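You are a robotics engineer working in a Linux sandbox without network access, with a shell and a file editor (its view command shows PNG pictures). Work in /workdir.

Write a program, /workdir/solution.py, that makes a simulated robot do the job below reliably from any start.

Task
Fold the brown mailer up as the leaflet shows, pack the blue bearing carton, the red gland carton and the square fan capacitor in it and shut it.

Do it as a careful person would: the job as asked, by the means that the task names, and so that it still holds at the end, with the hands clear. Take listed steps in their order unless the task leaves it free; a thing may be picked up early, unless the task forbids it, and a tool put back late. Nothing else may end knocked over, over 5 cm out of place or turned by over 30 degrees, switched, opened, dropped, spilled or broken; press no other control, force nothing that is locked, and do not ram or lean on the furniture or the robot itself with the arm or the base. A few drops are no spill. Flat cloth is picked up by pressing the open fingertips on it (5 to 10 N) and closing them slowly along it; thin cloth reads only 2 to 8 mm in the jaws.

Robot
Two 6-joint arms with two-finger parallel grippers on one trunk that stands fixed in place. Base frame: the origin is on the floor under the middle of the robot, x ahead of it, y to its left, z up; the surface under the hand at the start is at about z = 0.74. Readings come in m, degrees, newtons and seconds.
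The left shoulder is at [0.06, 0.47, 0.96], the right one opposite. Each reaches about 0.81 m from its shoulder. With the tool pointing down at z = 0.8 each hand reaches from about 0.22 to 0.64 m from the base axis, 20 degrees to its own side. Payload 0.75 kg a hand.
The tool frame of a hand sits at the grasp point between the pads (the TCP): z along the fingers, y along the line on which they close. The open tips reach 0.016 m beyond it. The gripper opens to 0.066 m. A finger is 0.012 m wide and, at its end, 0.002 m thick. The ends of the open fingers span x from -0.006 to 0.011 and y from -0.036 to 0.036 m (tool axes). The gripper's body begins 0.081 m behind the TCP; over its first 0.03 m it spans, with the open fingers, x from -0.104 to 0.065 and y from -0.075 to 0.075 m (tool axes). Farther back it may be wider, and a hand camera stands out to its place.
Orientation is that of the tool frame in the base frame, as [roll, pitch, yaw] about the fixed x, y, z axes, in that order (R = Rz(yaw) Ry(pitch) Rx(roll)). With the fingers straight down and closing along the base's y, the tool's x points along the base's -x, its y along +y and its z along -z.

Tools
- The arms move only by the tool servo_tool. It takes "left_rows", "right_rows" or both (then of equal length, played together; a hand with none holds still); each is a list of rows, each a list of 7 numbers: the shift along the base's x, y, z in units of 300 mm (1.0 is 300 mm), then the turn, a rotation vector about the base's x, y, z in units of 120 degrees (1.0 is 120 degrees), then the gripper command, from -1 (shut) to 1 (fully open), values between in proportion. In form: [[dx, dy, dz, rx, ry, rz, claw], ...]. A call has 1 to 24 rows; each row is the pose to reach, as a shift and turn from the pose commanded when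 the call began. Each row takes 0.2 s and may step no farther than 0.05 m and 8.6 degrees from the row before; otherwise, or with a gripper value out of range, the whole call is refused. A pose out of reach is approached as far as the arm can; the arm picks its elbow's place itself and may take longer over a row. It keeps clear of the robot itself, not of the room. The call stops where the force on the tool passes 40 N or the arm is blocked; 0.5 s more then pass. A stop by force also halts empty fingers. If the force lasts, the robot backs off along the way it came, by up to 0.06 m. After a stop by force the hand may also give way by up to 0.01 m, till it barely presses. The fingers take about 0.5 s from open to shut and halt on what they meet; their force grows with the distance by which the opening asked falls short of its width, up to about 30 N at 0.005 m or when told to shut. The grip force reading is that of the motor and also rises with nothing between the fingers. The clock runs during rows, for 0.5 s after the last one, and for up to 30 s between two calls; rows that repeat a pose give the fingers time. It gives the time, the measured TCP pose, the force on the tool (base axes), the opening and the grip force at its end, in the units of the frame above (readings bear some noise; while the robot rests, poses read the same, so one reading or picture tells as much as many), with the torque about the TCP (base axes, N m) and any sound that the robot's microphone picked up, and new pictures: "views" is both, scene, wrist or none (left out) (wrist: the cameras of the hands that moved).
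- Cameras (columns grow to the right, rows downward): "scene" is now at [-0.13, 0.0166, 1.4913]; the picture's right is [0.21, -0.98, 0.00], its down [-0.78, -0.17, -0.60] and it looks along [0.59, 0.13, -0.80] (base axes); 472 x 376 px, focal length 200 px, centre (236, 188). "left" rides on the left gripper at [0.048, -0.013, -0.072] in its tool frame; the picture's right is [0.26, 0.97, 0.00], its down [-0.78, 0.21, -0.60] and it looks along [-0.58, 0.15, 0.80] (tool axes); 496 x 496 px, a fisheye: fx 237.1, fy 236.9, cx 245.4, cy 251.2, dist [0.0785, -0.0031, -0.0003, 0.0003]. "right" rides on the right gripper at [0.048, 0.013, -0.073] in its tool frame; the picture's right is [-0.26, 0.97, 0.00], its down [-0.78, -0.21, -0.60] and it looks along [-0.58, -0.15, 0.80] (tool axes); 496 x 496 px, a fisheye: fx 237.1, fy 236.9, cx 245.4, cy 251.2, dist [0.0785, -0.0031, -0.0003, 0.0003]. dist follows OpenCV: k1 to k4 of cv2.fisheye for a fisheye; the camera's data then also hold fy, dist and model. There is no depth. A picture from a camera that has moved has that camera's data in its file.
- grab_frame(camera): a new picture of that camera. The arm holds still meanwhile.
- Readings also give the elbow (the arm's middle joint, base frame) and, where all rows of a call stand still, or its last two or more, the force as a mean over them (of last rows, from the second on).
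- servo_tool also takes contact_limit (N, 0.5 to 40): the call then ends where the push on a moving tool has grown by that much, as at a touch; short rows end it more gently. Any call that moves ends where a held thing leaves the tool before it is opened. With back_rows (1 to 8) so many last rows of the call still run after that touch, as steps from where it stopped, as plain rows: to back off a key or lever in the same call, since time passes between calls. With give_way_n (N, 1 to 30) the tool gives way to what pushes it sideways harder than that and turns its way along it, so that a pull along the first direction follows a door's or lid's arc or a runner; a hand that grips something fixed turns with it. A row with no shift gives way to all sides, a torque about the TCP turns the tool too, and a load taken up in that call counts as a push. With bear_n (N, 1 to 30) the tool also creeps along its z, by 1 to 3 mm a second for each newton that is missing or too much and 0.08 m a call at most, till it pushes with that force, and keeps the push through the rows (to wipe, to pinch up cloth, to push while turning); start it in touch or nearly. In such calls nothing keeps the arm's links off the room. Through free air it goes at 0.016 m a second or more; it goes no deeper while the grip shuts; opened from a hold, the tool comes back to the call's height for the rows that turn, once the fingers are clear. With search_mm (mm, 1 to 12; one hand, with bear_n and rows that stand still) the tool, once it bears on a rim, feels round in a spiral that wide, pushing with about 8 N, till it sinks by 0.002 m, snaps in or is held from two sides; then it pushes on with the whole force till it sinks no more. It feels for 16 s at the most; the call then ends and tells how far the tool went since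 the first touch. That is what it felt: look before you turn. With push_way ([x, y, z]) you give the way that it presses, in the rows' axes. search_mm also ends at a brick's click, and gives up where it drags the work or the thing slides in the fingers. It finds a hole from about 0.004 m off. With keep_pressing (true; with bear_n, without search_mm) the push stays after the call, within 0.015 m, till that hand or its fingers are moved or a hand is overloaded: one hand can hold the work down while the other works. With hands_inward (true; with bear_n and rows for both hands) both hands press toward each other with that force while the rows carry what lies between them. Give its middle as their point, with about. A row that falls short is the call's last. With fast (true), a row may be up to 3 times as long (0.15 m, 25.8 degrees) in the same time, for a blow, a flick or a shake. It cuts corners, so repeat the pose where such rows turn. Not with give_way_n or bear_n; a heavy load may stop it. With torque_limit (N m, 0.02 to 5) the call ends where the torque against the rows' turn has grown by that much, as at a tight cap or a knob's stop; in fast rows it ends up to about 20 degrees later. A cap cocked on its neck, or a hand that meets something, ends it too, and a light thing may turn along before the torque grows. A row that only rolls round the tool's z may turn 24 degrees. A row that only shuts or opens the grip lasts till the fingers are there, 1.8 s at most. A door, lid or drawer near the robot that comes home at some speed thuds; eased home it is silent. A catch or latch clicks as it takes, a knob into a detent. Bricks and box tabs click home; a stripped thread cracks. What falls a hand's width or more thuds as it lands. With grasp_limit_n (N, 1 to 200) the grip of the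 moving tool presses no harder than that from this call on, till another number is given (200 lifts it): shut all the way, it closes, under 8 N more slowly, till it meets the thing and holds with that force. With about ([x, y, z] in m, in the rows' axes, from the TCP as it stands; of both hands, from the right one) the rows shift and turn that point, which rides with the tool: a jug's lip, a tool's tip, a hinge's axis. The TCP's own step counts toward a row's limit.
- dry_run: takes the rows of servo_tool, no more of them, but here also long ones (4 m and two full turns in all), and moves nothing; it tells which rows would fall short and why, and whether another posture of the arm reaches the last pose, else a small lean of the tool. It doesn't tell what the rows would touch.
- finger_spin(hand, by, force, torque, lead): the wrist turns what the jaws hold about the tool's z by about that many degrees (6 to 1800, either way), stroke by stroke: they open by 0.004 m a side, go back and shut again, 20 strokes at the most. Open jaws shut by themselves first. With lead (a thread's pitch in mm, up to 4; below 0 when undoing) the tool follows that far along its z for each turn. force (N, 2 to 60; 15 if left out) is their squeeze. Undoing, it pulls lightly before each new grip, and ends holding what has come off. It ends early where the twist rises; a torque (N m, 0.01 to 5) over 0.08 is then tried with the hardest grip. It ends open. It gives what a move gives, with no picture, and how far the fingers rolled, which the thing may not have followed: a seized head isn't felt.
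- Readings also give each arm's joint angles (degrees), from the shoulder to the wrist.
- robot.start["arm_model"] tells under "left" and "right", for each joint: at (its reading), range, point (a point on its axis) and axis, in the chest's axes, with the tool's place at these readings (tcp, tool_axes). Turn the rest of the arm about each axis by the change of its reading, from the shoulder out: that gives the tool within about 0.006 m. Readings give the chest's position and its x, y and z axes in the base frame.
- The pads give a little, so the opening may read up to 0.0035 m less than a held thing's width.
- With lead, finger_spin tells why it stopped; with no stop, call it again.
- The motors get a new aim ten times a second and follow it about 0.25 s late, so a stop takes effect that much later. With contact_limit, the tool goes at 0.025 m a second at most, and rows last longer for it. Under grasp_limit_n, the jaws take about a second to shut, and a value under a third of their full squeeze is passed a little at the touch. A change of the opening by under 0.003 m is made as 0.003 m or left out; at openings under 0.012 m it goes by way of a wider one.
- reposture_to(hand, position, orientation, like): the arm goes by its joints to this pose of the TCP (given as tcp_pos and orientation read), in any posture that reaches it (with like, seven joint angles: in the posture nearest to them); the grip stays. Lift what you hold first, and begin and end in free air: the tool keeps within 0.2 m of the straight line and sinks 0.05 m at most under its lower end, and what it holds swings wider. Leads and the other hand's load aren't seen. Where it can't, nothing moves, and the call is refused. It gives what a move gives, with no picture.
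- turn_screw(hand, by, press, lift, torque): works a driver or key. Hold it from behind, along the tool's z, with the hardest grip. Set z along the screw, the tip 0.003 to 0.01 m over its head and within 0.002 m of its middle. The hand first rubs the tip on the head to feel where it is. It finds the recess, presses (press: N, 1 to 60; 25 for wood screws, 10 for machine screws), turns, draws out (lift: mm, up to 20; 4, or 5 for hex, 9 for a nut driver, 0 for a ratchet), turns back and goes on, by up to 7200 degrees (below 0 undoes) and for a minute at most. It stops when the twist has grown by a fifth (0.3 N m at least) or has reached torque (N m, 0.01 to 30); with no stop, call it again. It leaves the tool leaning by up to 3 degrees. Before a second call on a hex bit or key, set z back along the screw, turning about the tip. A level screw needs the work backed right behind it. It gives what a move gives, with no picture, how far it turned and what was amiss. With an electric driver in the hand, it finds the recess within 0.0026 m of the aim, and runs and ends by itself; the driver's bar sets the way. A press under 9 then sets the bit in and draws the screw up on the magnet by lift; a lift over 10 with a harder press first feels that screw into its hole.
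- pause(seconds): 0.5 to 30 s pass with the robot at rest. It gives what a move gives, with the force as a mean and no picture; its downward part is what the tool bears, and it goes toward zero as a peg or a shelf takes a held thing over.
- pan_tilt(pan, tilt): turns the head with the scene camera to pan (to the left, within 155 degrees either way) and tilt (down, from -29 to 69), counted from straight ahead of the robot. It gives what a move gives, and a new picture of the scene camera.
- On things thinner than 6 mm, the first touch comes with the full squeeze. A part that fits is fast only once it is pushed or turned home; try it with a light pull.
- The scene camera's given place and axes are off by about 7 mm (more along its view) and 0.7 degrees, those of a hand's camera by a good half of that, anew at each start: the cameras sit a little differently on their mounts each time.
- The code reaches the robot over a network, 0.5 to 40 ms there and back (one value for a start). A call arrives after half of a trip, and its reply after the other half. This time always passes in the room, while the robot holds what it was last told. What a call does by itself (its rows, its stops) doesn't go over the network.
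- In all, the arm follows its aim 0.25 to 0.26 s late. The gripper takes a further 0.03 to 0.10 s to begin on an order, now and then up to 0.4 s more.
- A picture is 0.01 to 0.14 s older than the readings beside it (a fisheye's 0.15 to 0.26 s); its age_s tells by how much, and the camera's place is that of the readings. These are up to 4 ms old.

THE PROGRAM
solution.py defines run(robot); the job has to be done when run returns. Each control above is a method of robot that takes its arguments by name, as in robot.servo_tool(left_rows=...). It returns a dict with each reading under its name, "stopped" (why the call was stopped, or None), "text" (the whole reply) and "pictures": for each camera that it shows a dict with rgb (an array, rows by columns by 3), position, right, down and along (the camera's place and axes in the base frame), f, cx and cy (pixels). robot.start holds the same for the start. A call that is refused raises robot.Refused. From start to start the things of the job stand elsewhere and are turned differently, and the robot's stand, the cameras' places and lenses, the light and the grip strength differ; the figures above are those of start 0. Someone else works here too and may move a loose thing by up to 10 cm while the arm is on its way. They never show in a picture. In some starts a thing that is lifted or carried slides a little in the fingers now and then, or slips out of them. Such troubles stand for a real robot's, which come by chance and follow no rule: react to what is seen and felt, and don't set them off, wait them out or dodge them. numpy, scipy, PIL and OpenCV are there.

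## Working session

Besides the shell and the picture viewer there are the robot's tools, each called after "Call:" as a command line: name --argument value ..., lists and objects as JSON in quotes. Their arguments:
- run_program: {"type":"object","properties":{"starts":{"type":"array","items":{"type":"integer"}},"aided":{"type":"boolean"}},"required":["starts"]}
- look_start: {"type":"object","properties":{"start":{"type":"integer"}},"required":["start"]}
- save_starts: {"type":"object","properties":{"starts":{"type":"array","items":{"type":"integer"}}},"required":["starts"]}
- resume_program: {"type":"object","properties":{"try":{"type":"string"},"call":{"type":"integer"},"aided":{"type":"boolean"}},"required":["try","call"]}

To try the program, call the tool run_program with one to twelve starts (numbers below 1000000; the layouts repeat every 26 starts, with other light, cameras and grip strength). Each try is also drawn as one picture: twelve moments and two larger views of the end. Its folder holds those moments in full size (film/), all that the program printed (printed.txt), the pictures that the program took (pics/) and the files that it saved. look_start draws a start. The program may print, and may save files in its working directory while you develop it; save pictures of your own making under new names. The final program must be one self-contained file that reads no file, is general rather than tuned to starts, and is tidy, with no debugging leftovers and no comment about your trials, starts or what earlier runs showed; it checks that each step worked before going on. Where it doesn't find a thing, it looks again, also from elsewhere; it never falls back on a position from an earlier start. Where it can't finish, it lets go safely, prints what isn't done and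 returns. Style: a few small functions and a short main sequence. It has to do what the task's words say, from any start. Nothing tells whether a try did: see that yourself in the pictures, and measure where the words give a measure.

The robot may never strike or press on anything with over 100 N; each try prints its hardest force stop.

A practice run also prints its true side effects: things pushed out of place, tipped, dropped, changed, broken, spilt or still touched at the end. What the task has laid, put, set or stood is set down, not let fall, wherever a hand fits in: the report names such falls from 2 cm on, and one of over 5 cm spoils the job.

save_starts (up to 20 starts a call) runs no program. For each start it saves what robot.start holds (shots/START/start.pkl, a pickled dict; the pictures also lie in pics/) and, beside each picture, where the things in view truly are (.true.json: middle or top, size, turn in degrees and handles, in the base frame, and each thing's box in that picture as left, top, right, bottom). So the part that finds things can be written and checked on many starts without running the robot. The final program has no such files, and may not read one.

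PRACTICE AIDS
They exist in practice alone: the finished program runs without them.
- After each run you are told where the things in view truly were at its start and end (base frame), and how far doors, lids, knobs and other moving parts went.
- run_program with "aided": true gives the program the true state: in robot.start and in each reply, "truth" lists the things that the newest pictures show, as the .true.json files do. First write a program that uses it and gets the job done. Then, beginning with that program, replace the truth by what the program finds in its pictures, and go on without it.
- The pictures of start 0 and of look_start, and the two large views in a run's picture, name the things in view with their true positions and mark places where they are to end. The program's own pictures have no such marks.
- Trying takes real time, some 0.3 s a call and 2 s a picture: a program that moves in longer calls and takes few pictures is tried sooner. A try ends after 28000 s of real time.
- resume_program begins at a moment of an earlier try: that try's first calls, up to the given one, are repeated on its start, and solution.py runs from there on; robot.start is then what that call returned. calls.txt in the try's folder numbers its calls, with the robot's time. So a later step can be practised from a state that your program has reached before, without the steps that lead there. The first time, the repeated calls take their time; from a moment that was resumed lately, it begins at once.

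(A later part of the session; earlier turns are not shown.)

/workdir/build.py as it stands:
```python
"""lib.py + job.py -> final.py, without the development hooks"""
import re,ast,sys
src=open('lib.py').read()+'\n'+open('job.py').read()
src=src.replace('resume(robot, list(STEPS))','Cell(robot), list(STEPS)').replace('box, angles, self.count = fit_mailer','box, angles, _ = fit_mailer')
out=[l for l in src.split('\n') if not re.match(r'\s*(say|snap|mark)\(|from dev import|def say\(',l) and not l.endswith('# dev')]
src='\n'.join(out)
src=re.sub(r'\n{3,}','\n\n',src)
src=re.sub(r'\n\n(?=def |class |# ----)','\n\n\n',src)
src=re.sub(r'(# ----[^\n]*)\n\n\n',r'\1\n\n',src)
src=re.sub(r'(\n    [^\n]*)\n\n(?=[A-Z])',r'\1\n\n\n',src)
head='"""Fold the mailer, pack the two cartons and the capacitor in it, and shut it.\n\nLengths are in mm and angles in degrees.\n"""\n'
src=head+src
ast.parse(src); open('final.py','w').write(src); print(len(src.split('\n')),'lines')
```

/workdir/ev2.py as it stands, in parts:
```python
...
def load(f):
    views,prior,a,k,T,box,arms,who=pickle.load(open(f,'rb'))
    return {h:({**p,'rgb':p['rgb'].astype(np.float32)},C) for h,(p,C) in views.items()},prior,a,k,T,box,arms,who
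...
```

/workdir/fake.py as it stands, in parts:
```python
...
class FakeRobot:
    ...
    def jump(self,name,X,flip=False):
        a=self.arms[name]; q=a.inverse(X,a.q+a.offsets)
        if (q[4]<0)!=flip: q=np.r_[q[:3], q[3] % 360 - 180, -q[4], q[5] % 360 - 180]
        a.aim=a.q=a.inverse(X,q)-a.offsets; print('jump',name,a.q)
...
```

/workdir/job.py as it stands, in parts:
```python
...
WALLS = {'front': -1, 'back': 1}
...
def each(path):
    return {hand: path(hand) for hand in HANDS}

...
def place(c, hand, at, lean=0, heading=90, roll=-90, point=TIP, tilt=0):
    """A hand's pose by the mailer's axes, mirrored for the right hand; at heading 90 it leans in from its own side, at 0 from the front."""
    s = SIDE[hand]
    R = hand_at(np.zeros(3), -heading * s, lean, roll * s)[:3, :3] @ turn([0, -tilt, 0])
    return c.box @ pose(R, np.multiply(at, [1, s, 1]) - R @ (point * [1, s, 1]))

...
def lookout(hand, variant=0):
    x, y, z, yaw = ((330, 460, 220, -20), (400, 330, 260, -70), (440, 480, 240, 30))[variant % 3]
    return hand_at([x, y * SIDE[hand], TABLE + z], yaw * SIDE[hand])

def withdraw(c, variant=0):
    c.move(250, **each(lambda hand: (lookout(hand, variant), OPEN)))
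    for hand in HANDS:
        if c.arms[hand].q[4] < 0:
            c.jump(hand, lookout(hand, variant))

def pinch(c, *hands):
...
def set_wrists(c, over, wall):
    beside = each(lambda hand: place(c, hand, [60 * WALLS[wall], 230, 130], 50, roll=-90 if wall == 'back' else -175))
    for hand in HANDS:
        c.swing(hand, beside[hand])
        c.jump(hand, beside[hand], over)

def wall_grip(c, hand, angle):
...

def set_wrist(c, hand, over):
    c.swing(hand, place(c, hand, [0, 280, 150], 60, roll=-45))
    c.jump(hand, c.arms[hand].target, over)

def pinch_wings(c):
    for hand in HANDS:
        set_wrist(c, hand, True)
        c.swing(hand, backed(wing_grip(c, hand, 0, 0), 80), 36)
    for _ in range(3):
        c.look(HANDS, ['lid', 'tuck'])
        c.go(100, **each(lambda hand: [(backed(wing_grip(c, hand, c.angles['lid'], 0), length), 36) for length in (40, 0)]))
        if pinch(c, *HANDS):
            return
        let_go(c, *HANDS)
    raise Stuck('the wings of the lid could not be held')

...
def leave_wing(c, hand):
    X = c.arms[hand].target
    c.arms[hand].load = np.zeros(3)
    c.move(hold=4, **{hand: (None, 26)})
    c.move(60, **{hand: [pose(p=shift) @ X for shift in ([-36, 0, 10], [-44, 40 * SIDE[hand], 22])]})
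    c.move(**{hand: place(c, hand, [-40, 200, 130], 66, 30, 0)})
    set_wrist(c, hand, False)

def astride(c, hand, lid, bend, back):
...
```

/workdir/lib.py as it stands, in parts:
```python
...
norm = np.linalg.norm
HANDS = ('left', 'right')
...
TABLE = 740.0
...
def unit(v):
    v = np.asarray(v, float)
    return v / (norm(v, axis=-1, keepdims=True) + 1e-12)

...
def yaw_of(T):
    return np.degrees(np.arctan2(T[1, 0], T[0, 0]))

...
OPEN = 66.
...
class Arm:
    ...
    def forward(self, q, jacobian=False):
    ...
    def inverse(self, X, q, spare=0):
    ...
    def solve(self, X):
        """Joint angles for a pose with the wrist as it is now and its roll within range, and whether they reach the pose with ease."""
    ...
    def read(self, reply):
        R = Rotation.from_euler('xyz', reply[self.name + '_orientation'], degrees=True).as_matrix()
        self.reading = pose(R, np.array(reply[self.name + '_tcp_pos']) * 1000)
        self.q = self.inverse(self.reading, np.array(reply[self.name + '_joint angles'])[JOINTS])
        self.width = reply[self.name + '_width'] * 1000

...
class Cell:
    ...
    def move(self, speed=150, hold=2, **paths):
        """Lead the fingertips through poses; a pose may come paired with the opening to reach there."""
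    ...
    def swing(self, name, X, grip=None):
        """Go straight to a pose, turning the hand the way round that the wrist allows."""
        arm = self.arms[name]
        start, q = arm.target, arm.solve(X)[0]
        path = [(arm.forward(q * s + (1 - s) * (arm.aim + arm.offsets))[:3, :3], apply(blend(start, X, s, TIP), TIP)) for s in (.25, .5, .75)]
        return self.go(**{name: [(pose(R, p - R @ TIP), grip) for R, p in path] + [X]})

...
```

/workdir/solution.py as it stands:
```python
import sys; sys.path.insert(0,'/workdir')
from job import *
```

```bash
cd /workdir && cat > t1.py <<'E'
import pickle,glob,numpy as np,lib,dev,job
from job import *
for f in sorted(glob.glob('runs/06[12]*/ck_s12.pkl')):
    key,n,c=pickle.load(open(f,'rb'))
    out=[]
    for hand in HANDS:
        arm=c.arms[hand]
        X=place(c, hand, [0, 280, 150], 60, roll=-45)
        q0=arm.solve(X)[0]
        q=np.r_[q0[:3], q0[3] % 360 - 180, -q0[4], q0[5] % 360 - 180]
        q=arm.inverse(X,q)
        out+= [q0-arm.offsets,q-arm.offsets]
    print(f[5:16],np.r_[c.box[:2,3],yaw_of(c.box)],*out)
print(arm.limits.T)
E
python3 t1.py; cat fake.py | head -80
```

```text
061_start10 [356.7  -1.3  -0.6] [  1.   12.3 131.   70.7  66.3 -89.2] [   1.    12.3  131.  -109.3  -65.9   90.8] [ -0.5  11.1 132.7  76.2  65.6 -97.4] [  -0.5   11.1  132.7 -103.8  -65.4   82.6]
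061_start11 [357.6   2.5  -0.4] [  0.2  12.1 131.1  72.8  64.3 -93.3] [   0.2   12.1  131.2 -107.2  -68.5   86.7] [ -0.5  11.5 132.1  75.8  66.3 -92.8] [  -0.5   11.5  132.1 -104.2  -64.3   87.2]
061_start12 [360.9  -1.    0. ] [  0.4  12.6 130.4  72.7  68.5 -90.9] [   0.3   12.6  130.4 -107.3  -63.1   89. ] [  0.8  12.4 131.   71.3  66.4 -91.5] [   0.8   12.4  131.  -108.7  -65.8   88.5]
061_start14 [360.    2.8  -0.4] [  1.   12.8 130.   70.2  66.1 -93.6] [   1.    12.8  130.  -109.8  -67.1   86.4] [  2.1  11.9 131.8  69.7  65.4 -97.3] [   2.1   11.9  131.8 -110.2  -65.2   82.7]
061_start4/ [359.8  -1.3  -0.8] [  0.7  13.5 128.8  72.8  65.3 -94.3] [   0.8   13.4  128.9 -107.2  -67.6   85.7] [  1.7  11.7 132.2  68.4  64.3 -91.4] [   1.6   11.7  132.2 -111.6  -66.6   88.6]
062_start13 [360.3  -1.5   0.5] [  1.1  12.  131.5  71.8  67.  -93.8] [   1.1   12.   131.5 -108.2  -63.7   86.2] [  1.2  12.6 130.4  70.2  65.4 -93.3] [   1.2   12.6  130.4 -109.8  -67.6   86.8]
062_start15 [359.7   7.4  -0.3] [ -0.7  12.5 130.4  72.9  66.1 -94.5] [  -0.6   12.5  130.4 -107.1  -67.7   85.4] [  1.6  12.  131.9  72.2  66.4 -94.5] [   1.6   11.9  131.9 -107.8  -63.4   85.5]
062_start16 [358.6  -0.5   0.2] [  1.4  12.  131.6  71.6  64.9 -89.5] [   1.3   11.9  131.6 -108.4  -66.4   90.6] [  0.2  12.4 130.6  72.1  67.4 -96.4] [   0.2   12.4  130.6 -107.9  -64.8   83.6]
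062_start17 [363.6  -3.8  -0.7] [  1.6  13.6 128.8  70.1  67.5 -91.1] [   1.6   13.6  128.8 -109.9  -65.    88.9] [  3.3  12.6 130.7  65.1  64.8 -91.4] [   3.3   12.6  130.7 -114.9  -66.9   88.6]
062_start18 [358.7  -3.5  -0.4] [  2.5  12.8 130.4  69.2  67.1 -92.1] [   2.4   12.8  130.4 -110.8  -64.6   87.8] [ -0.1  11.6 132.2  72.2  67.1 -92.9] [  -0.1   11.6  132.2 -107.9  -64.7   87.1]
062_start19 [361.2  -2.4  -0.3] [  2.9  13.3 129.5  67.   68.3 -94.9] [   3.    13.3  129.5 -113.   -63.6   85.1] [  1.9  12.2 131.4  68.6  65.5 -92.7] [   1.9   12.2  131.5 -111.4  -66.4   87.3]
[[-175. -104.    2. -175. -105. -175.]
 [ 175.   70.  178.  175.  126.  175.]]
"""offline kinematic check of solution.run from a checkpoint"""
import os,sys,pickle,glob,numpy as np,lib,dev
from lib import *
def boxpts(x,y,z,n=4): return np.stack(np.meshgrid(np.linspace(*x,n),np.linspace(*y,2*n),np.linspace(*z,n)),-1).reshape(-1,3)
def parts(w,side):
    F=[]
    for s in (1,-1):
        sec=np.array([[16,-2,8,0,2],[-20,-15,16,3.6,19],[-40,-22,24,5.6,25],[-55,-27,30,6,27],[-72,-27,30,6,28]],float)
        for z in np.arange(16,-73,-4):
            x0,x1,y0,y1=[np.interp(-z,-sec[:,0],sec[:,k]) for k in (1,2,3,4)]
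            F+=[[x,s*(y+w/2),z] for x in np.linspace(x0,x1,4) for y in (y0,y1)]
    return {'finger':np.array(F),'rail':boxpts((-38,30),(-76,76),(-103,-72),6),'fish':boxpts((30,66),(-13*side-18,-13*side+18),(-92,-70)),
            'd405':np.vstack([boxpts((-113,-60),(-22,22),(-135,-94)),boxpts((-60,-38),(-22,22),(-115,-95))]),'wrist':boxpts((-37,37),(-30,30),(-230,-103),5)}
def panel_gap(P,name):
    q=OUTLINES[name]; near=np.flatnonzero(abs(P[:,2]-1.5)<25)
    if not len(near): return 99
    d=np.array([-cv2.pointPolygonTest(q,(float(P[i,0]),float(P[i,1])),True) for i in near])
    return np.hypot(np.maximum(d,0),np.maximum(abs(P[near,2]-1.5)-1.5,0)).min()
def gaps(box,angles,X,w,side,skip=0):
    out={}; F=panel_frames(angles)
    for k,P in parts(w,side).items():
        P=P[P[:,2]<16-skip]
        for n in PANELS:
            g=panel_gap(apply(inv(box@F[n])@X,P),n)
            if g<8: out[k+'/'+n]=round(g)
    return out
class FakeRobot:
    n=0; Refused=KeyboardInterrupt; truth=[dict(name='brown mailer',centre=0,yaw=0,tilt=0)]
    def pause(s,**k): return None
def install(c,verbose=False):
    from scipy.spatial import cKDTree
    st={'t':0}
    def commands(self,arm,steps,hold):
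        out=[]
        for X,grip in steps:
            q=arm.inverse(X,arm.aim+arm.offsets,8)-arm.offsets
            out.append((X,grip,q,abs(q-arm.aim).max())); arm.aim,arm.grip=q,grip
        return out
    def play(self,cmds):
        import traceback
        fr=[f for f in traceback.extract_stack() if f.filename.endswith(('job.py','solution.py'))][-1]
        warn={}
        def note(k,v,lo=True):
            warn[k]=round(float((min if lo else max)(warn.get(k,v),v)))
        for i in range(len(next(iter(cmds.values())))):
            st['t']+=.2; pts={}
            for h,a in self.arms.items():
                if h in cmds:
                    X,g,q,dq=cmds[h][i]; a.q=q; a.width=(g if g>0 else 62 if self.squeeze<5 else 45 if self.carrying else 7); self.clicks+=1; e=norm((a.pose-X)[:3,3])+norm(turn_of(a.pose@inv(X)))
                    if e>1: note(h[0]+' IK',e,0)
                    if abs(q[4])<12: note(h[0]+' q6',abs(q[4]))
                    if dq>14: note(h[0]+' dq',dq,0)
                    m=np.minimum(q-a.limits[:,0],a.limits[:,1]-q)
                    if m.min()<4: note(h[0]+f' lim{m.argmin()}',m.min())
                pts[h]={k:apply(a.pose,P) for k,P in parts(a.width,a.side).items()}
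                if h in cmds:
                    for k,P in pts[h].items():
                        if k!='finger' and P[:,2].min()<TABLE+9: note(h[0]+' table '+k,P[:,2].min()-TABLE)
                        d=np.hypot(np.maximum(P[:,0]-170,0),np.maximum(P[:,2]-830,0)).min()
                        if d<15: note(h[0]+' plate '+k,d)
                    if verbose:
                        for k,g in gaps(self.box,self.angles,a.pose,a.width,a.side,25).items(): note(h[0]+' '+k,g)
            d=cKDTree(np.vstack(list(pts['left'].values()))).query(np.vstack(list(pts['right'].values())))[0].min()
            if d<25: note('hands',d)
        if warn: print(f'  {fr.name}:{fr.lineno}',warn)
        return True
    def jump(self,name,X,flip=False):
        a=self.arms[name]; q=a.inverse(X,a.q+a.offsets)
        if (q[4]<0)!=flip: q=np.r_[q[:3], q[3] % 360 - 180, -q[4], q[5] % 360 - 180]
        a.aim=a.q=a.inverse(X,q)-a.offsets; print('jump',name,a.q)
    def look(self,cams=(),free=(),search={}):
        for k,v in search.items(): self.angles[k]=min(max(v),86)
        return 0
    Cell.commands,Cell.play,Cell.jump,Cell.look=commands,play,jump,look
    Cell.go=lambda self,speed=150,within=1.5,**p:self.move(speed,**p)
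    Cell.take=lambda self,r:None
    Cell.push=lambda self,name,path,*a,**k:self.move(**{name:list(path)})
    dev.snap=lambda *a,**k:{}
    dev.mark=lambda c,n:print('MARK',n,round(st['t']))
    dev.say=lib.say=lambda *a:None
```

```bash
cd /workdir && cat > t1.py <<'E'
import pickle,glob,numpy as np,lib,dev,job
from job import *
def sink(arm,X,Y=None):
    q0=arm.solve(X)[0]
    q=np.r_[q0[:3], q0[3] % 360 - 180, -q0[4], q0[5] % 360 - 180]
    q=arm.inverse(X if Y is None else Y,q)
    P=np.array([arm.forward(q0+(q-q0)*s-arm.offsets)[:3,3] for s in np.linspace(0,1,41)])
    return np.r_[min(P[0,2],P[-1,2])-P[:,2].min(), norm(P-P[0],axis=1).max(),P[:,2].min()-TABLE,q0[3:]]
for f in sorted(glob.glob('runs/062*/ck_s12.pkl')):
    key,n,c=pickle.load(open(f,'rb'))
    print(f[5:16],*[sink(c.arms[hand],place(c, hand, [0, 280, 150], 60, roll=-45)) for hand in HANDS])
key,n,c=pickle.load(open('runs/062_start13/ck_s3.pkl','rb'))
for wall in WALLS:
    print(wall,*[sink(c.arms[hand],place(c, hand, [60 * WALLS[wall], 230, 130], 50, roll=-90 if wall == 'back' else -175)) for hand in HANDS])
print(*[sink(c.arms[hand],lookout(hand)) for hand in HANDS])
E
python3 t1.py; grep -n "jump(" lib.py job.py
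```

```text
062_start13 [ 90.4 220.4  65.1  72.2  65.4 -94.3] [ 90.6 215.8  65.8  70.7  66.5 -93.9]
062_start15 [ 96.4 218.   67.5  70.2  66.9 -94.3] [ 90.3 218.9  63.9  72.8  64.9 -94. ]
062_start16 [ 91.8 214.3  66.1  71.8  65.6 -94.3] [ 93.1 221.6  66.   71.2  66.1 -94.1]
062_start17 [ 90.  221.7  65.5  71.1  66.2 -93.2] [ 82.2 214.1  63.3  71.6  65.9 -94.3]
062_start18 [ 88.4 220.7  64.   71.6  65.8 -93.9] [ 93.2 220.8  65.4  71.5  65.9 -94.7]
062_start19 [ 83.2 224.3  63.1  71.4  66.  -93.7] [ 89.  216.1  64.1  71.4  66.  -94.3]
front [ 60.8 175.8  73.8  74.4  50.6  39.7] [ 57.9 150.5  76.8  82.7  45.4  38.6]
back [ 57.8 195.5  79.5  64.3  57.  -33.9] [ 55.8 172.4  81.8  69.4  52.2 -36. ]
[  0.  241.3 236.5  -0.   72.6 -17.7] [  0.  233.9 234.9  -0.   72.6 -17.7]
lib.py:429:    def jump(self, name, X, over=False):
job.py:59:            c.jump(hand, lookout(hand, variant))
job.py:83:        c.jump(hand, lookout(hand))
job.py:351:        c.jump(hand, beside[hand], over)
job.py:611:    c.jump(hand, c.arms[hand].target, over)
```

View /workdir/runs/062_start13/film.png

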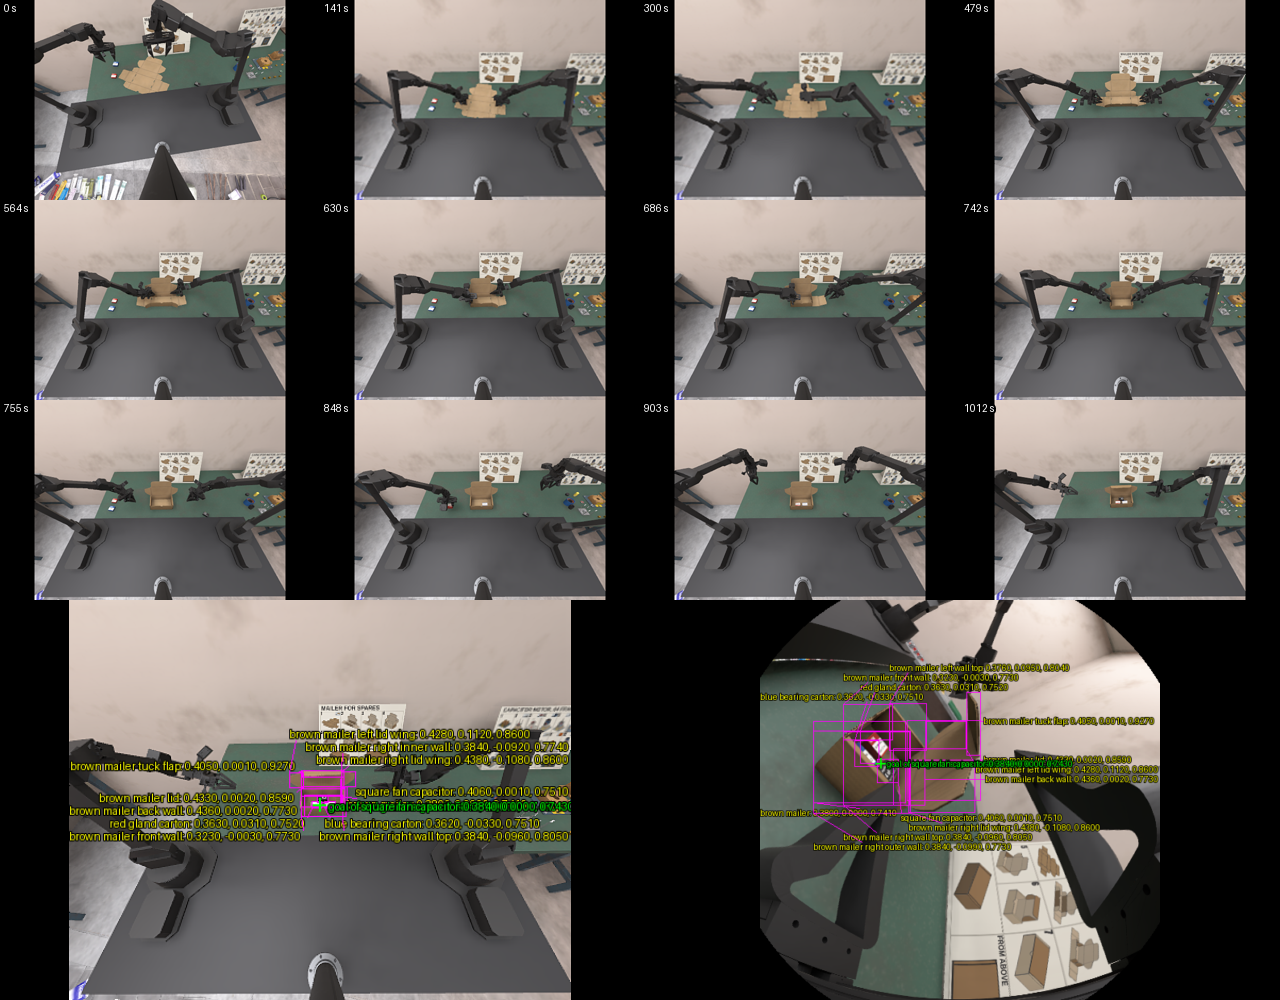

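```bash
cd /workdir && cat > t1.py <<'E'
import pickle,glob,numpy as np,lib,dev,job
from job import *
key,n,c=pickle.load(open('runs/062_start13/ck_s12.pkl','rb'))
for q0 in ([0,0,120,75,25,-90],[5,-5,120,75,28,-90],[10,-5,115,75,28,-90],[8,0,115,75,28,-90],[8,-5,118,60,28,-90]):
  for hand in HANDS:
    arm=c.arms[hand]; q0=np.array(q0,float)
    q=np.r_[q0[:3], q0[3] % 360 - 180, -q0[4], q0[5] % 360 - 180]
    T=[arm.forward(q0+(q-q0)*s) for s in np.linspace(0,1,41)]; P=np.array([t[:3,3] for t in T])
    print(hand,q0,P[0]-[0,0,TABLE],T[0][:3,2],'sink',round(P[0,2]-P[:,2].min()),'far',round(norm(P-P[0],axis=1).max()),norm(P[-1]-P[0]).round(1))
for hand in HANDS: print(c.arms[hand].inverse(lookout(hand),c.arms[hand].q))
E
python3 t1.py
```

```text
left [  0.   0. 120.  75.  25. -90.] [525.2 388.5 260.6] [ 0.7 -0.4 -0.5] sink 22 far 86 0.1
right [  0.   0. 120.  75.  25. -90.] [ 525.3 -388.4  260.7] [ 0.7  0.4 -0.5] sink 22 far 86 0.1
left [  5.  -5. 120.  75.  28. -90.] [505.1 340.1 300.8] [ 0.7 -0.5 -0.5] sink 25 far 97 0.1
right [  5.  -5. 120.  75.  28. -90.] [ 505.1 -340.1  300.8] [ 0.7  0.5 -0.5] sink 25 far 97 0.1
left [ 10.  -5. 115.  75.  28. -90.] [509.6 298.8 338.3] [ 0.7 -0.6 -0.4] sink 24 far 97 0.1
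right [ 10.  -5. 115.  75.  28. -90.] [ 509.7 -298.7  338.4] [ 0.7  0.6 -0.4] sink 24 far 97 0.1
left [  8.   0. 115.  75.  28. -90.] [523.8 313.4 296.7] [ 0.7 -0.6 -0.5] sink 25 far 97 0.1
right [  8.   0. 115.  75.  28. -90.] [ 523.8 -313.3  296.8] [ 0.7  0.6 -0.5] sink 25 far 97 0.1
left [  8.  -5. 118.  60.  28. -90.] [497.7 326.5 294.8] [ 0.7 -0.5 -0.6] sink 13 far 97 0.1
right [  8.  -5. 118.  60.  28. -90.] [ 497.7 -326.4  294.9] [ 0.7  0.5 -0.6] sink 13 far 97 0.1
[  2.3 -13.7 121.1  -0.   72.6 -17.7]
[  2.3 -13.7 121.1  -0.   72.6 -17.7]
```

```bash
cd /workdir && cat > t1.py <<'E'
import pickle,glob,numpy as np,lib,dev,job
from job import *
for k in range(26):
    st=pickle.load(open(f'shots/{k}/start.pkl','rb')); out=[]
    for hand in HANDS:
        arm=Arm(hand,st); q=arm.inverse(lookout(hand),arm.q)
        if q[4]<0: q=arm.inverse(lookout(hand),np.r_[q[:3], q[3] % 360 - 180, -q[4], q[5] % 360 - 180])
        P=np.array([arm.forward(arm.q+(q-arm.q)*s)[:3,3] for s in np.linspace(0,1,41)])
        d=unit(P[-1]-P[0]); r=P-P[0]
        out+=[P[0].round(), arm.q.round(),round(min(P[0,2],P[-1,2])-P[:,2].min()),round(norm(r-np.outer(r@d,d),axis=1).max())]
    print(k,*out)
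print(arm.forward(np.array([0,-8,135,70,28,-90.]))[:3,2:]-[[0,0],[0,0],[0,TABLE]])
E
python3 t1.py
```

```text
0 [387. 359. 979.] [ 19.  -0. 106.  -0.  75.  19.] 0 6 [ 289.  -23. 1061.] [ 63.  34.  40.  -0. 107.  63.] 0 97
1 [336. 112. 997.] [52. 20. 76. -0. 86. 52.] 0 54 [ 367. -200. 1008.] [41. 11. 86. -0. 84. 41.] 0 31
2 [420. 263. 996.] [30. 12. 86.  0. 82. 30.] 0 22 [ 286.  -48. 1058.] [ 62.  26.  53.  -0. 101.  62.] 0 82
3 [ 372.  420. 1059.] [ 9. -8. 99. -0. 89.  9.] 0 4 [ 290.  -12. 1073.] [ 63.  42.  23.   0. 116.  63.] 0 114
4 [ 331.  128. 1050.] [52. 16. 70. -0. 94. 52.] 0 52 [ 376. -184.  998.] [42. 14. 83. -0. 83. 42.] 0 35
5 [ 352.  444. 1055.] [  5. -12. 104.  -0.  88.   5.] 0 3 [286.  36. 944.] [66. 46. 40.  0. 95. 66.] 0 116
6 [379. 177. 993.] [43. 16. 82. -0. 83. 42.] 0 37 [ 385. -162.  967.] [43. 19. 81. -0. 80. 43.] 0 41
7 [ 379.  363. 1065.] [19. -4. 94. -0. 91. 18.] 0 8 [349. -57. 997.] [55. 32. 56.  0. 93. 55.] 0 75
8 [ 308.  176. 1072.] [50.  5. 81.  0. 94. 50.] 0 40 [ 323. -147. 1065.] [51. 12. 74.  0. 95. 51.] 0 47
9 [ 316.  161. 1048.] [50.  9. 81.  0. 91. 50.] 0 42 [ 282.  -67. 1056.] [61. 21. 61. -0. 98. 61.] 0 74
10 [400. 240. 991.] [34. 11. 89. -0. 81. 34.] 0 24 [ 334. -116.  992.] [52. 19. 78.  0. 84. 52.] 0 52
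11 [365. 205. 975.] [41. 11. 93. -0. 77. 41.] 0 29 [344. -80. 987.] [54. 26. 67.  0. 88. 54.] 0 65
12 [ 329.  132. 1043.] [52. 15. 73. -0. 92. 51.] 0 50 [ 334. -116.  983.] [52. 19. 79. -0. 83. 52.] 0 52
13 [403. 279. 974.] [29.  9. 96. -0. 77. 29.] 0 17 [ 285.  -55. 1074.] [ 62.  26.  51.   0. 104.  61.] 0 82
14 [ 328.  474. 1010.] [ -1. -16. 117.  -0.  80.  -1.] 0 1 [285.  48. 944.] [67. 51. 31. -0. 99. 66.] 0 128
15 [344.  82. 985.] [54. 26. 68.  0. 87. 54.] 0 64 [ 373. -188.  986.] [42. 14. 86. -0. 81. 42.] 0 34
16 [ 390.  431. 1018.] [  7.  -4. 103.  -0.  82.   7.] 0 2 [287.  34. 944.] [66. 46. 41.  0. 94. 66.] 0 115
17 [ 297.  333. 1039.] [ 30. -16. 111.   0.  85.  30.] 0 10 [287.  36. 943.] [66. 46. 40. -0. 95. 66.] 0 117
18 [ 354.  274. 1016.] [34. -0. 99. -0. 82. 34.] 0 16 [348. -65. 983.] [55. 29. 62.  0. 89. 54.] 0 70
19 [372. 322. 993.] [ 25.  -1. 104.   0.  78.  25.] 0 10 [ 289.  -29. 1048.] [ 63.  31.  47.   0. 103.  62.] 0 91
20 [ 320.  421. 1010.] [ 11. -17. 117.   0.  80.  10.] 0 1 [353. -17. 990.] [ 57.  42.  38.   0. 100.  57.] 0 97
21 [ 329.  358. 1057.] [ 23. -13. 104.  -0.  89.  23.] 0 7 [288.  27. 944.] [65. 44. 45.  0. 92. 65.] 0 110
22 [ 388.  247. 1016.] [34.  8. 88. -0. 84. 34.] 0 23 [349. -59. 978.] [55. 31. 61.  0. 89. 55.] 0 73
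23 [386. 161. 979.] [43. 19. 80.  0. 82. 43.] 0 41 [ 319. -154. 1051.] [51. 10. 79.  0. 92. 51.] 0 44
24 [ 350.   55. 1037.] [ 55.  33.  46.   0. 102.  55.] 0 81 [ 411. -264. 1010.] [30. 10. 87.  0. 84. 30.] 0 21
25 [ 396.  381. 1029.] [15. -2. 98. -0. 84. 15.] 0 5 [ 288.  -32. 1051.] [ 63.  30.  48.  -0. 102.  62.] 0 89
[[   0.6  438.3]
 [   0.4 -382. ]
 [  -0.7  213.4]]
```

```bash
cd /workdir && python3 - <<'E'
s=open('job.py').read()
s=s.replace('''def withdraw(c, variant=0):
    c.move(250, **each(lambda hand: (lookout(hand, variant), OPEN)))
    for hand in HANDS:
        if c.arms[hand].q[4] < 0:
            c.jump(hand, lookout(hand, variant))
''','''def set_wrist(c, hand, X, over):
    """Go to a pose with the wrist the usual way or turned over; it is turned high up, where it is nearly straight."""
    straight = c.arms[hand].forward(np.array([0, -8, 135, 70, 28, -90.]))
    c.swing(hand, X)
    c.swing(hand, straight)
    c.jump(hand, straight, over)
    c.swing(hand, X)

def withdraw(c, variant=0):
    c.move(250, **each(lambda hand: (lookout(hand, variant), OPEN)))
    for hand in HANDS:
        if c.arms[hand].q[4] < 0:
            set_wrist(c, hand, lookout(hand, variant), False)
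''')
s=s.replace('''    beside = each(lambda hand: place(c, hand, [60 * WALLS[wall], 230, 130], 50, roll=-90 if wall == 'back' else -175))
    for hand in HANDS:
        c.swing(hand, beside[hand])
        c.jump(hand, beside[hand], over)
''','''    for hand in HANDS:
        set_wrist(c, hand, place(c, hand, [60 * WALLS[wall], 230, 130], 50, roll=-90 if wall == 'back' else -175), over)
''')
s=s.replace('''def set_wrist(c, hand, over):
    c.swing(hand, place(c, hand, [0, 280, 150], 60, roll=-45))
    c.jump(hand, c.arms[hand].target, over)
''','''def beside_wing(c, hand):
    return place(c, hand, [0, 280, 150], 60, roll=-45)
''')
s=s.replace("        set_wrist(c, hand, True)\n","        set_wrist(c, hand, beside_wing(c, hand), True)\n")
s=s.replace("    set_wrist(c, hand, False)\n","    set_wrist(c, hand, beside_wing(c, hand), False)\n")
open('job.py','w').write(s)
E
grep -n "set_wrist" job.py; RUN=062_start15 UNTIL=5 python3 fake.py s3 -v | grep -A1 -B1 "jump\|set_wrist"; RUN=062_start15 python3 fake.py s12 -v | grep -A1 -B1 "jump\|set_wrist"
```

```text
55:def set_wrist(c, hand, X, over):
67:            set_wrist(c, hand, lookout(hand, variant), False)
355:def set_wrists(c, over, wall):
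357:        set_wrist(c, hand, place(c, hand, [60 * WALLS[wall], 230, 130], 50, roll=-90 if wall == 'back' else -175), over)
504:    set_wrists(c, True, 'back')
506:    set_wrists(c, False, 'back')
513:    set_wrists(c, True, 'front')
515:    set_wrists(c, False, 'front')
620:        set_wrist(c, hand, beside_wing(c, hand), True)
655:    set_wrist(c, hand, beside_wing(c, hand), False)
jump left [  -0.1   -8.1  135.  -107.3  -28.7   89.7]
jump right [  -0.7   -8.2  135.6 -110.6  -26.5   89.5]
  reach_under_ears:322 {'l finger/left back ear': 3, 'r finger/right back ear': 3}
--
  overbend:342 {'l rail/left inner': 0, 'r rail/right inner': 0}
jump left [ -0.1  -8.1 134.9  72.7  27.2 -90.2]
jump right [ -0.7  -8.2 135.6  69.5  29.5 -90.5]
MARK s4 62
--
  overbend:342 {'l rail/left inner': 0, 'r rail/right inner': 1}
jump left [  -0.1   -8.1  135.  -107.3  -28.7   89.7]
jump right [  -0.7   -8.2  135.6 -110.6  -26.5   89.5]
  pinch:71 {'l finger/left front ear': 1, 'r finger/right front ear': 1}
--
  let_go:78 {'l finger/left front ear': 1, 'r finger/right front ear': 1}
jump left [ -0.1  -8.1 134.9  72.7  27.2 -90.2]
jump right [ -0.7  -8.2 135.6  69.5  29.5 -90.5]
MARK s5 169
jump left [  -0.1   -8.1  135.  -107.3  -28.7   89.7]
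jump right [  -0.7   -8.2  135.6 -110.6  -26.5   89.5]
  pinch:71 {'l finger/left wing': 8, 'r finger/right wing': 8}
--
  leave_wing:653 {'r plate wrist': 14, 'r finger/tuck': 1}
jump right [ -0.7  -8.2 135.6  69.5  29.5 -90.5]
  leave_wing:652 {'l finger/tuck': 0}
--
  leave_wing:654 {'l dq': 14}
jump left [ -0.1  -8.1 134.9  72.7  27.2 -90.2]
  back_stop:679 {'l finger/back': 8, 'l finger/lid': 7}
```

```bash
cd /workdir && cat > mv.py <<'E'
import re,glob,sys,numpy as np
for f in sorted(sum((glob.glob(f'runs/{r}*/log.txt') for r in sys.argv[1:]),[])):
    last={}; out=[]; mk='s0'
    for l in open(f):
        if l.startswith('MARK'): mk=l.split()[1]
        m=re.match(r'look.*moved ([\d.]+)',l)
        if m and float(m[1])>16: out.append(f'{mk}:box{float(m[1]):.0f}')
        m=re.match(r'(spot|close|pick|fell) (\w+) .*\[([^\]]*)\]\s*$',l)
        if m:
            v=np.array(m[3].split(),float)
            if len(v)==5:
                if m[2] in last and np.linalg.norm(v[:2]-last[m[2]][0][:2])>8 and last[m[2]][1]!='pick': out.append(f'{mk}:{m[2]} {last[m[2]][1]}->{m[1]} {np.linalg.norm(v[:2]-last[m[2]][0][:2]):.0f}')
                last[m[2]]=v,m[1]
        if 'held thing left' in l and mk in ('s1','s8','s9','s10'): out.append(mk+':slip')
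    print(f[5:16],out)
E
python3 mv.py 052 058 061 062
```

```text
052_start1/ ['s1:blue spot->close 99', 's12:box20']
052_start2/ []
052_start4/ ['s2:box25', 's2:box20']
052_start7/ ['s10:square close->pick 55', 's12:box18']
058_start10 ['s1:square close->pick 53']
058_start4/ ['s4:box16']
058_start5/ ['s1:red close->pick 64', 's1:box26', 's3:box17']
058_start6/ ['s3:box20', 's8:slip', 's10:slip']
058_start8/ ['s12:box22']
058_start9/ []
061_start10 ['s10:slip', 's12:box22']
061_start11 ['s12:box26']
061_start12 ['s12:box22']
061_start13 ['s1:box32']
061_start14 ['s1:box22', 's12:box24']
061_start4/ ['s1:red close->pick 59', 's1:box17', 's12:box24']
062_start13 ['s1:box28']
062_start15 ['s1:box23', 's12:box24', 's13:box17']
062_start16 ['s1:box23']
062_start17 ['s1:box45', 's1:box23', 's1:box19', 's3:box17', 's12:box20']
062_start18 ['s12:box20']
062_start19 ['s3:box16', 's12:box21']
```

```bash
cd /workdir && W=200 ./lg 062_start17 'MARK s1 ' 'MARK s2'; python3 build.py; python3 - <<'E'
import ast,re
src=open('/workdir/final.py').read()
t=ast.parse(src)
names={}
for n in ast.walk(t):
    if isinstance(n,ast.Name) and isinstance(n.ctx,ast.Load): names[n.id]=names.get(n.id,0)+1
    if isinstance(n,ast.Attribute): names[n.attr]=names.get(n.attr,0)+1
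for n in ast.walk(t):
    if isinstance(n,ast.FunctionDef):
        if n.name not in names: print('unused fn',n.name)
        st={x.id for x in ast.walk(n) if isinstance(x,ast.Name) and isinstance(x.ctx,ast.Store)}|{a.arg for a in n.args.args}
        ld={x.id for x in ast.walk(n) if isinstance(x,ast.Name) and isinstance(x.ctx,ast.Load)}
        if st-ld-{'_'}: print(n.name,st-ld-{'_'})
for n in t.body:
    if isinstance(n,ast.Assign):
        for x in ast.walk(n):
            if isinstance(x,ast.Name) and isinstance(x.ctx,ast.Store) and x.id not in names: print('unused',x.id)
print(max(map(len,src.split('\n'))),sum(len(l)>140 for l in src.split('\n')),sum(len(l)>120 for l in src.split('\n')))
E
```

```text
== runs/062_start17/log.txt
MARK s1 call 25 t 28.9
spot square fan capacitor [  42.3  352.  -224. ] [ 13.1 212.  292. ] [  37.1  324.  -200. ] [ 345. -214.  748. -128.    0.]
spot blue bearing carton [ 56.8 332.  436. ] [ 67.8 328.  432. ] [  16.8  624.  -284. ] [329. 432. 748. -94.   0.]
spot red gland carton [ 53.1 436.  556. ] [ 59. 428. 556.] [  16.7  620.  -284. ] [ 428.  552.  749. -177.    0.]
close square fan capacitor 74.1 [ 338. -212.] 50.0 [ 345. -214.  748. -128.    0.]
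pick square fan capacitor 67.3 [ 342. -213.] 47.5 [ 345. -214.  748. -128.    0.]
down [ 0.1 -2.   4.5]
grip 46.8
close square fan capacitor 70.8 [ 400.2 -440.6] 60.0 [ 408. -441.  748. -126.    0.]
look n 0 moved 0.0 [383.8 172.8  13. ] err [ 2.8 -0.2 -0. ] 
look l r n 336 moved 1.2 [384.6 172.   13. ] err [ 3.6 -1.  -0. ] 
look l r n 513 moved 44.6 [347.5  14.7  12.9] err [ 2.5 -1.3 -1.1] 
look l r n 339 moved 0.7 [347.   14.5  13.1] err [ 2.  -1.5 -0.9] 
look l r n 581 moved 22.8 [340.    2.3   6.4] err [ 2.   0.3 -0.6] 
look l r n 314 moved 1.3 [339.7   1.1   6.4] err [ 1.7 -0.9 -0.6] 
look l r n 584 moved 19.1 [338.4  -1.    5.1] err [ 2.4  0.  -0.9] 
look l r n 358 moved 0.6 [338.   -1.1   5. ] err [ 2.  -0.1 -1. ] 
look l r n 614 moved 10.7 [333.4   0.8   2.8] err [ 2.4 -0.2 -0.2] 
adjust [ -0.3  -0.1   0.3   1.   -1.4  -2.5  -3.   -0.2   0.    6.5   1.3  -2.6 333.4   1.9   2.7] [1.1 0.8 1.1 0.9 1.6 2.4 4.  5.1 2.6 0.9 1.1 1.3]
adjust [ -0.1   0.1  -0.1   1.   -1.3  -2.1  -3.2  -0.5   0.6   6.5   1.   -2.9 333.3  -0.8   2.8] [1.  0.8 1.1 0.8 1.7 2.3 2.  2.4 0.8 0.7 1.8]
MARK s2 call 143 t 155.4
1476 lines
unused fn run
unused fn __init__
unused fn __init__
commands {'self'}
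unused OTHER
181 22 62
```

```bash
cd /workdir && sed -i "/^OTHER = /d" job.py && python3 -c "import job"
```

```text
(no output)
```

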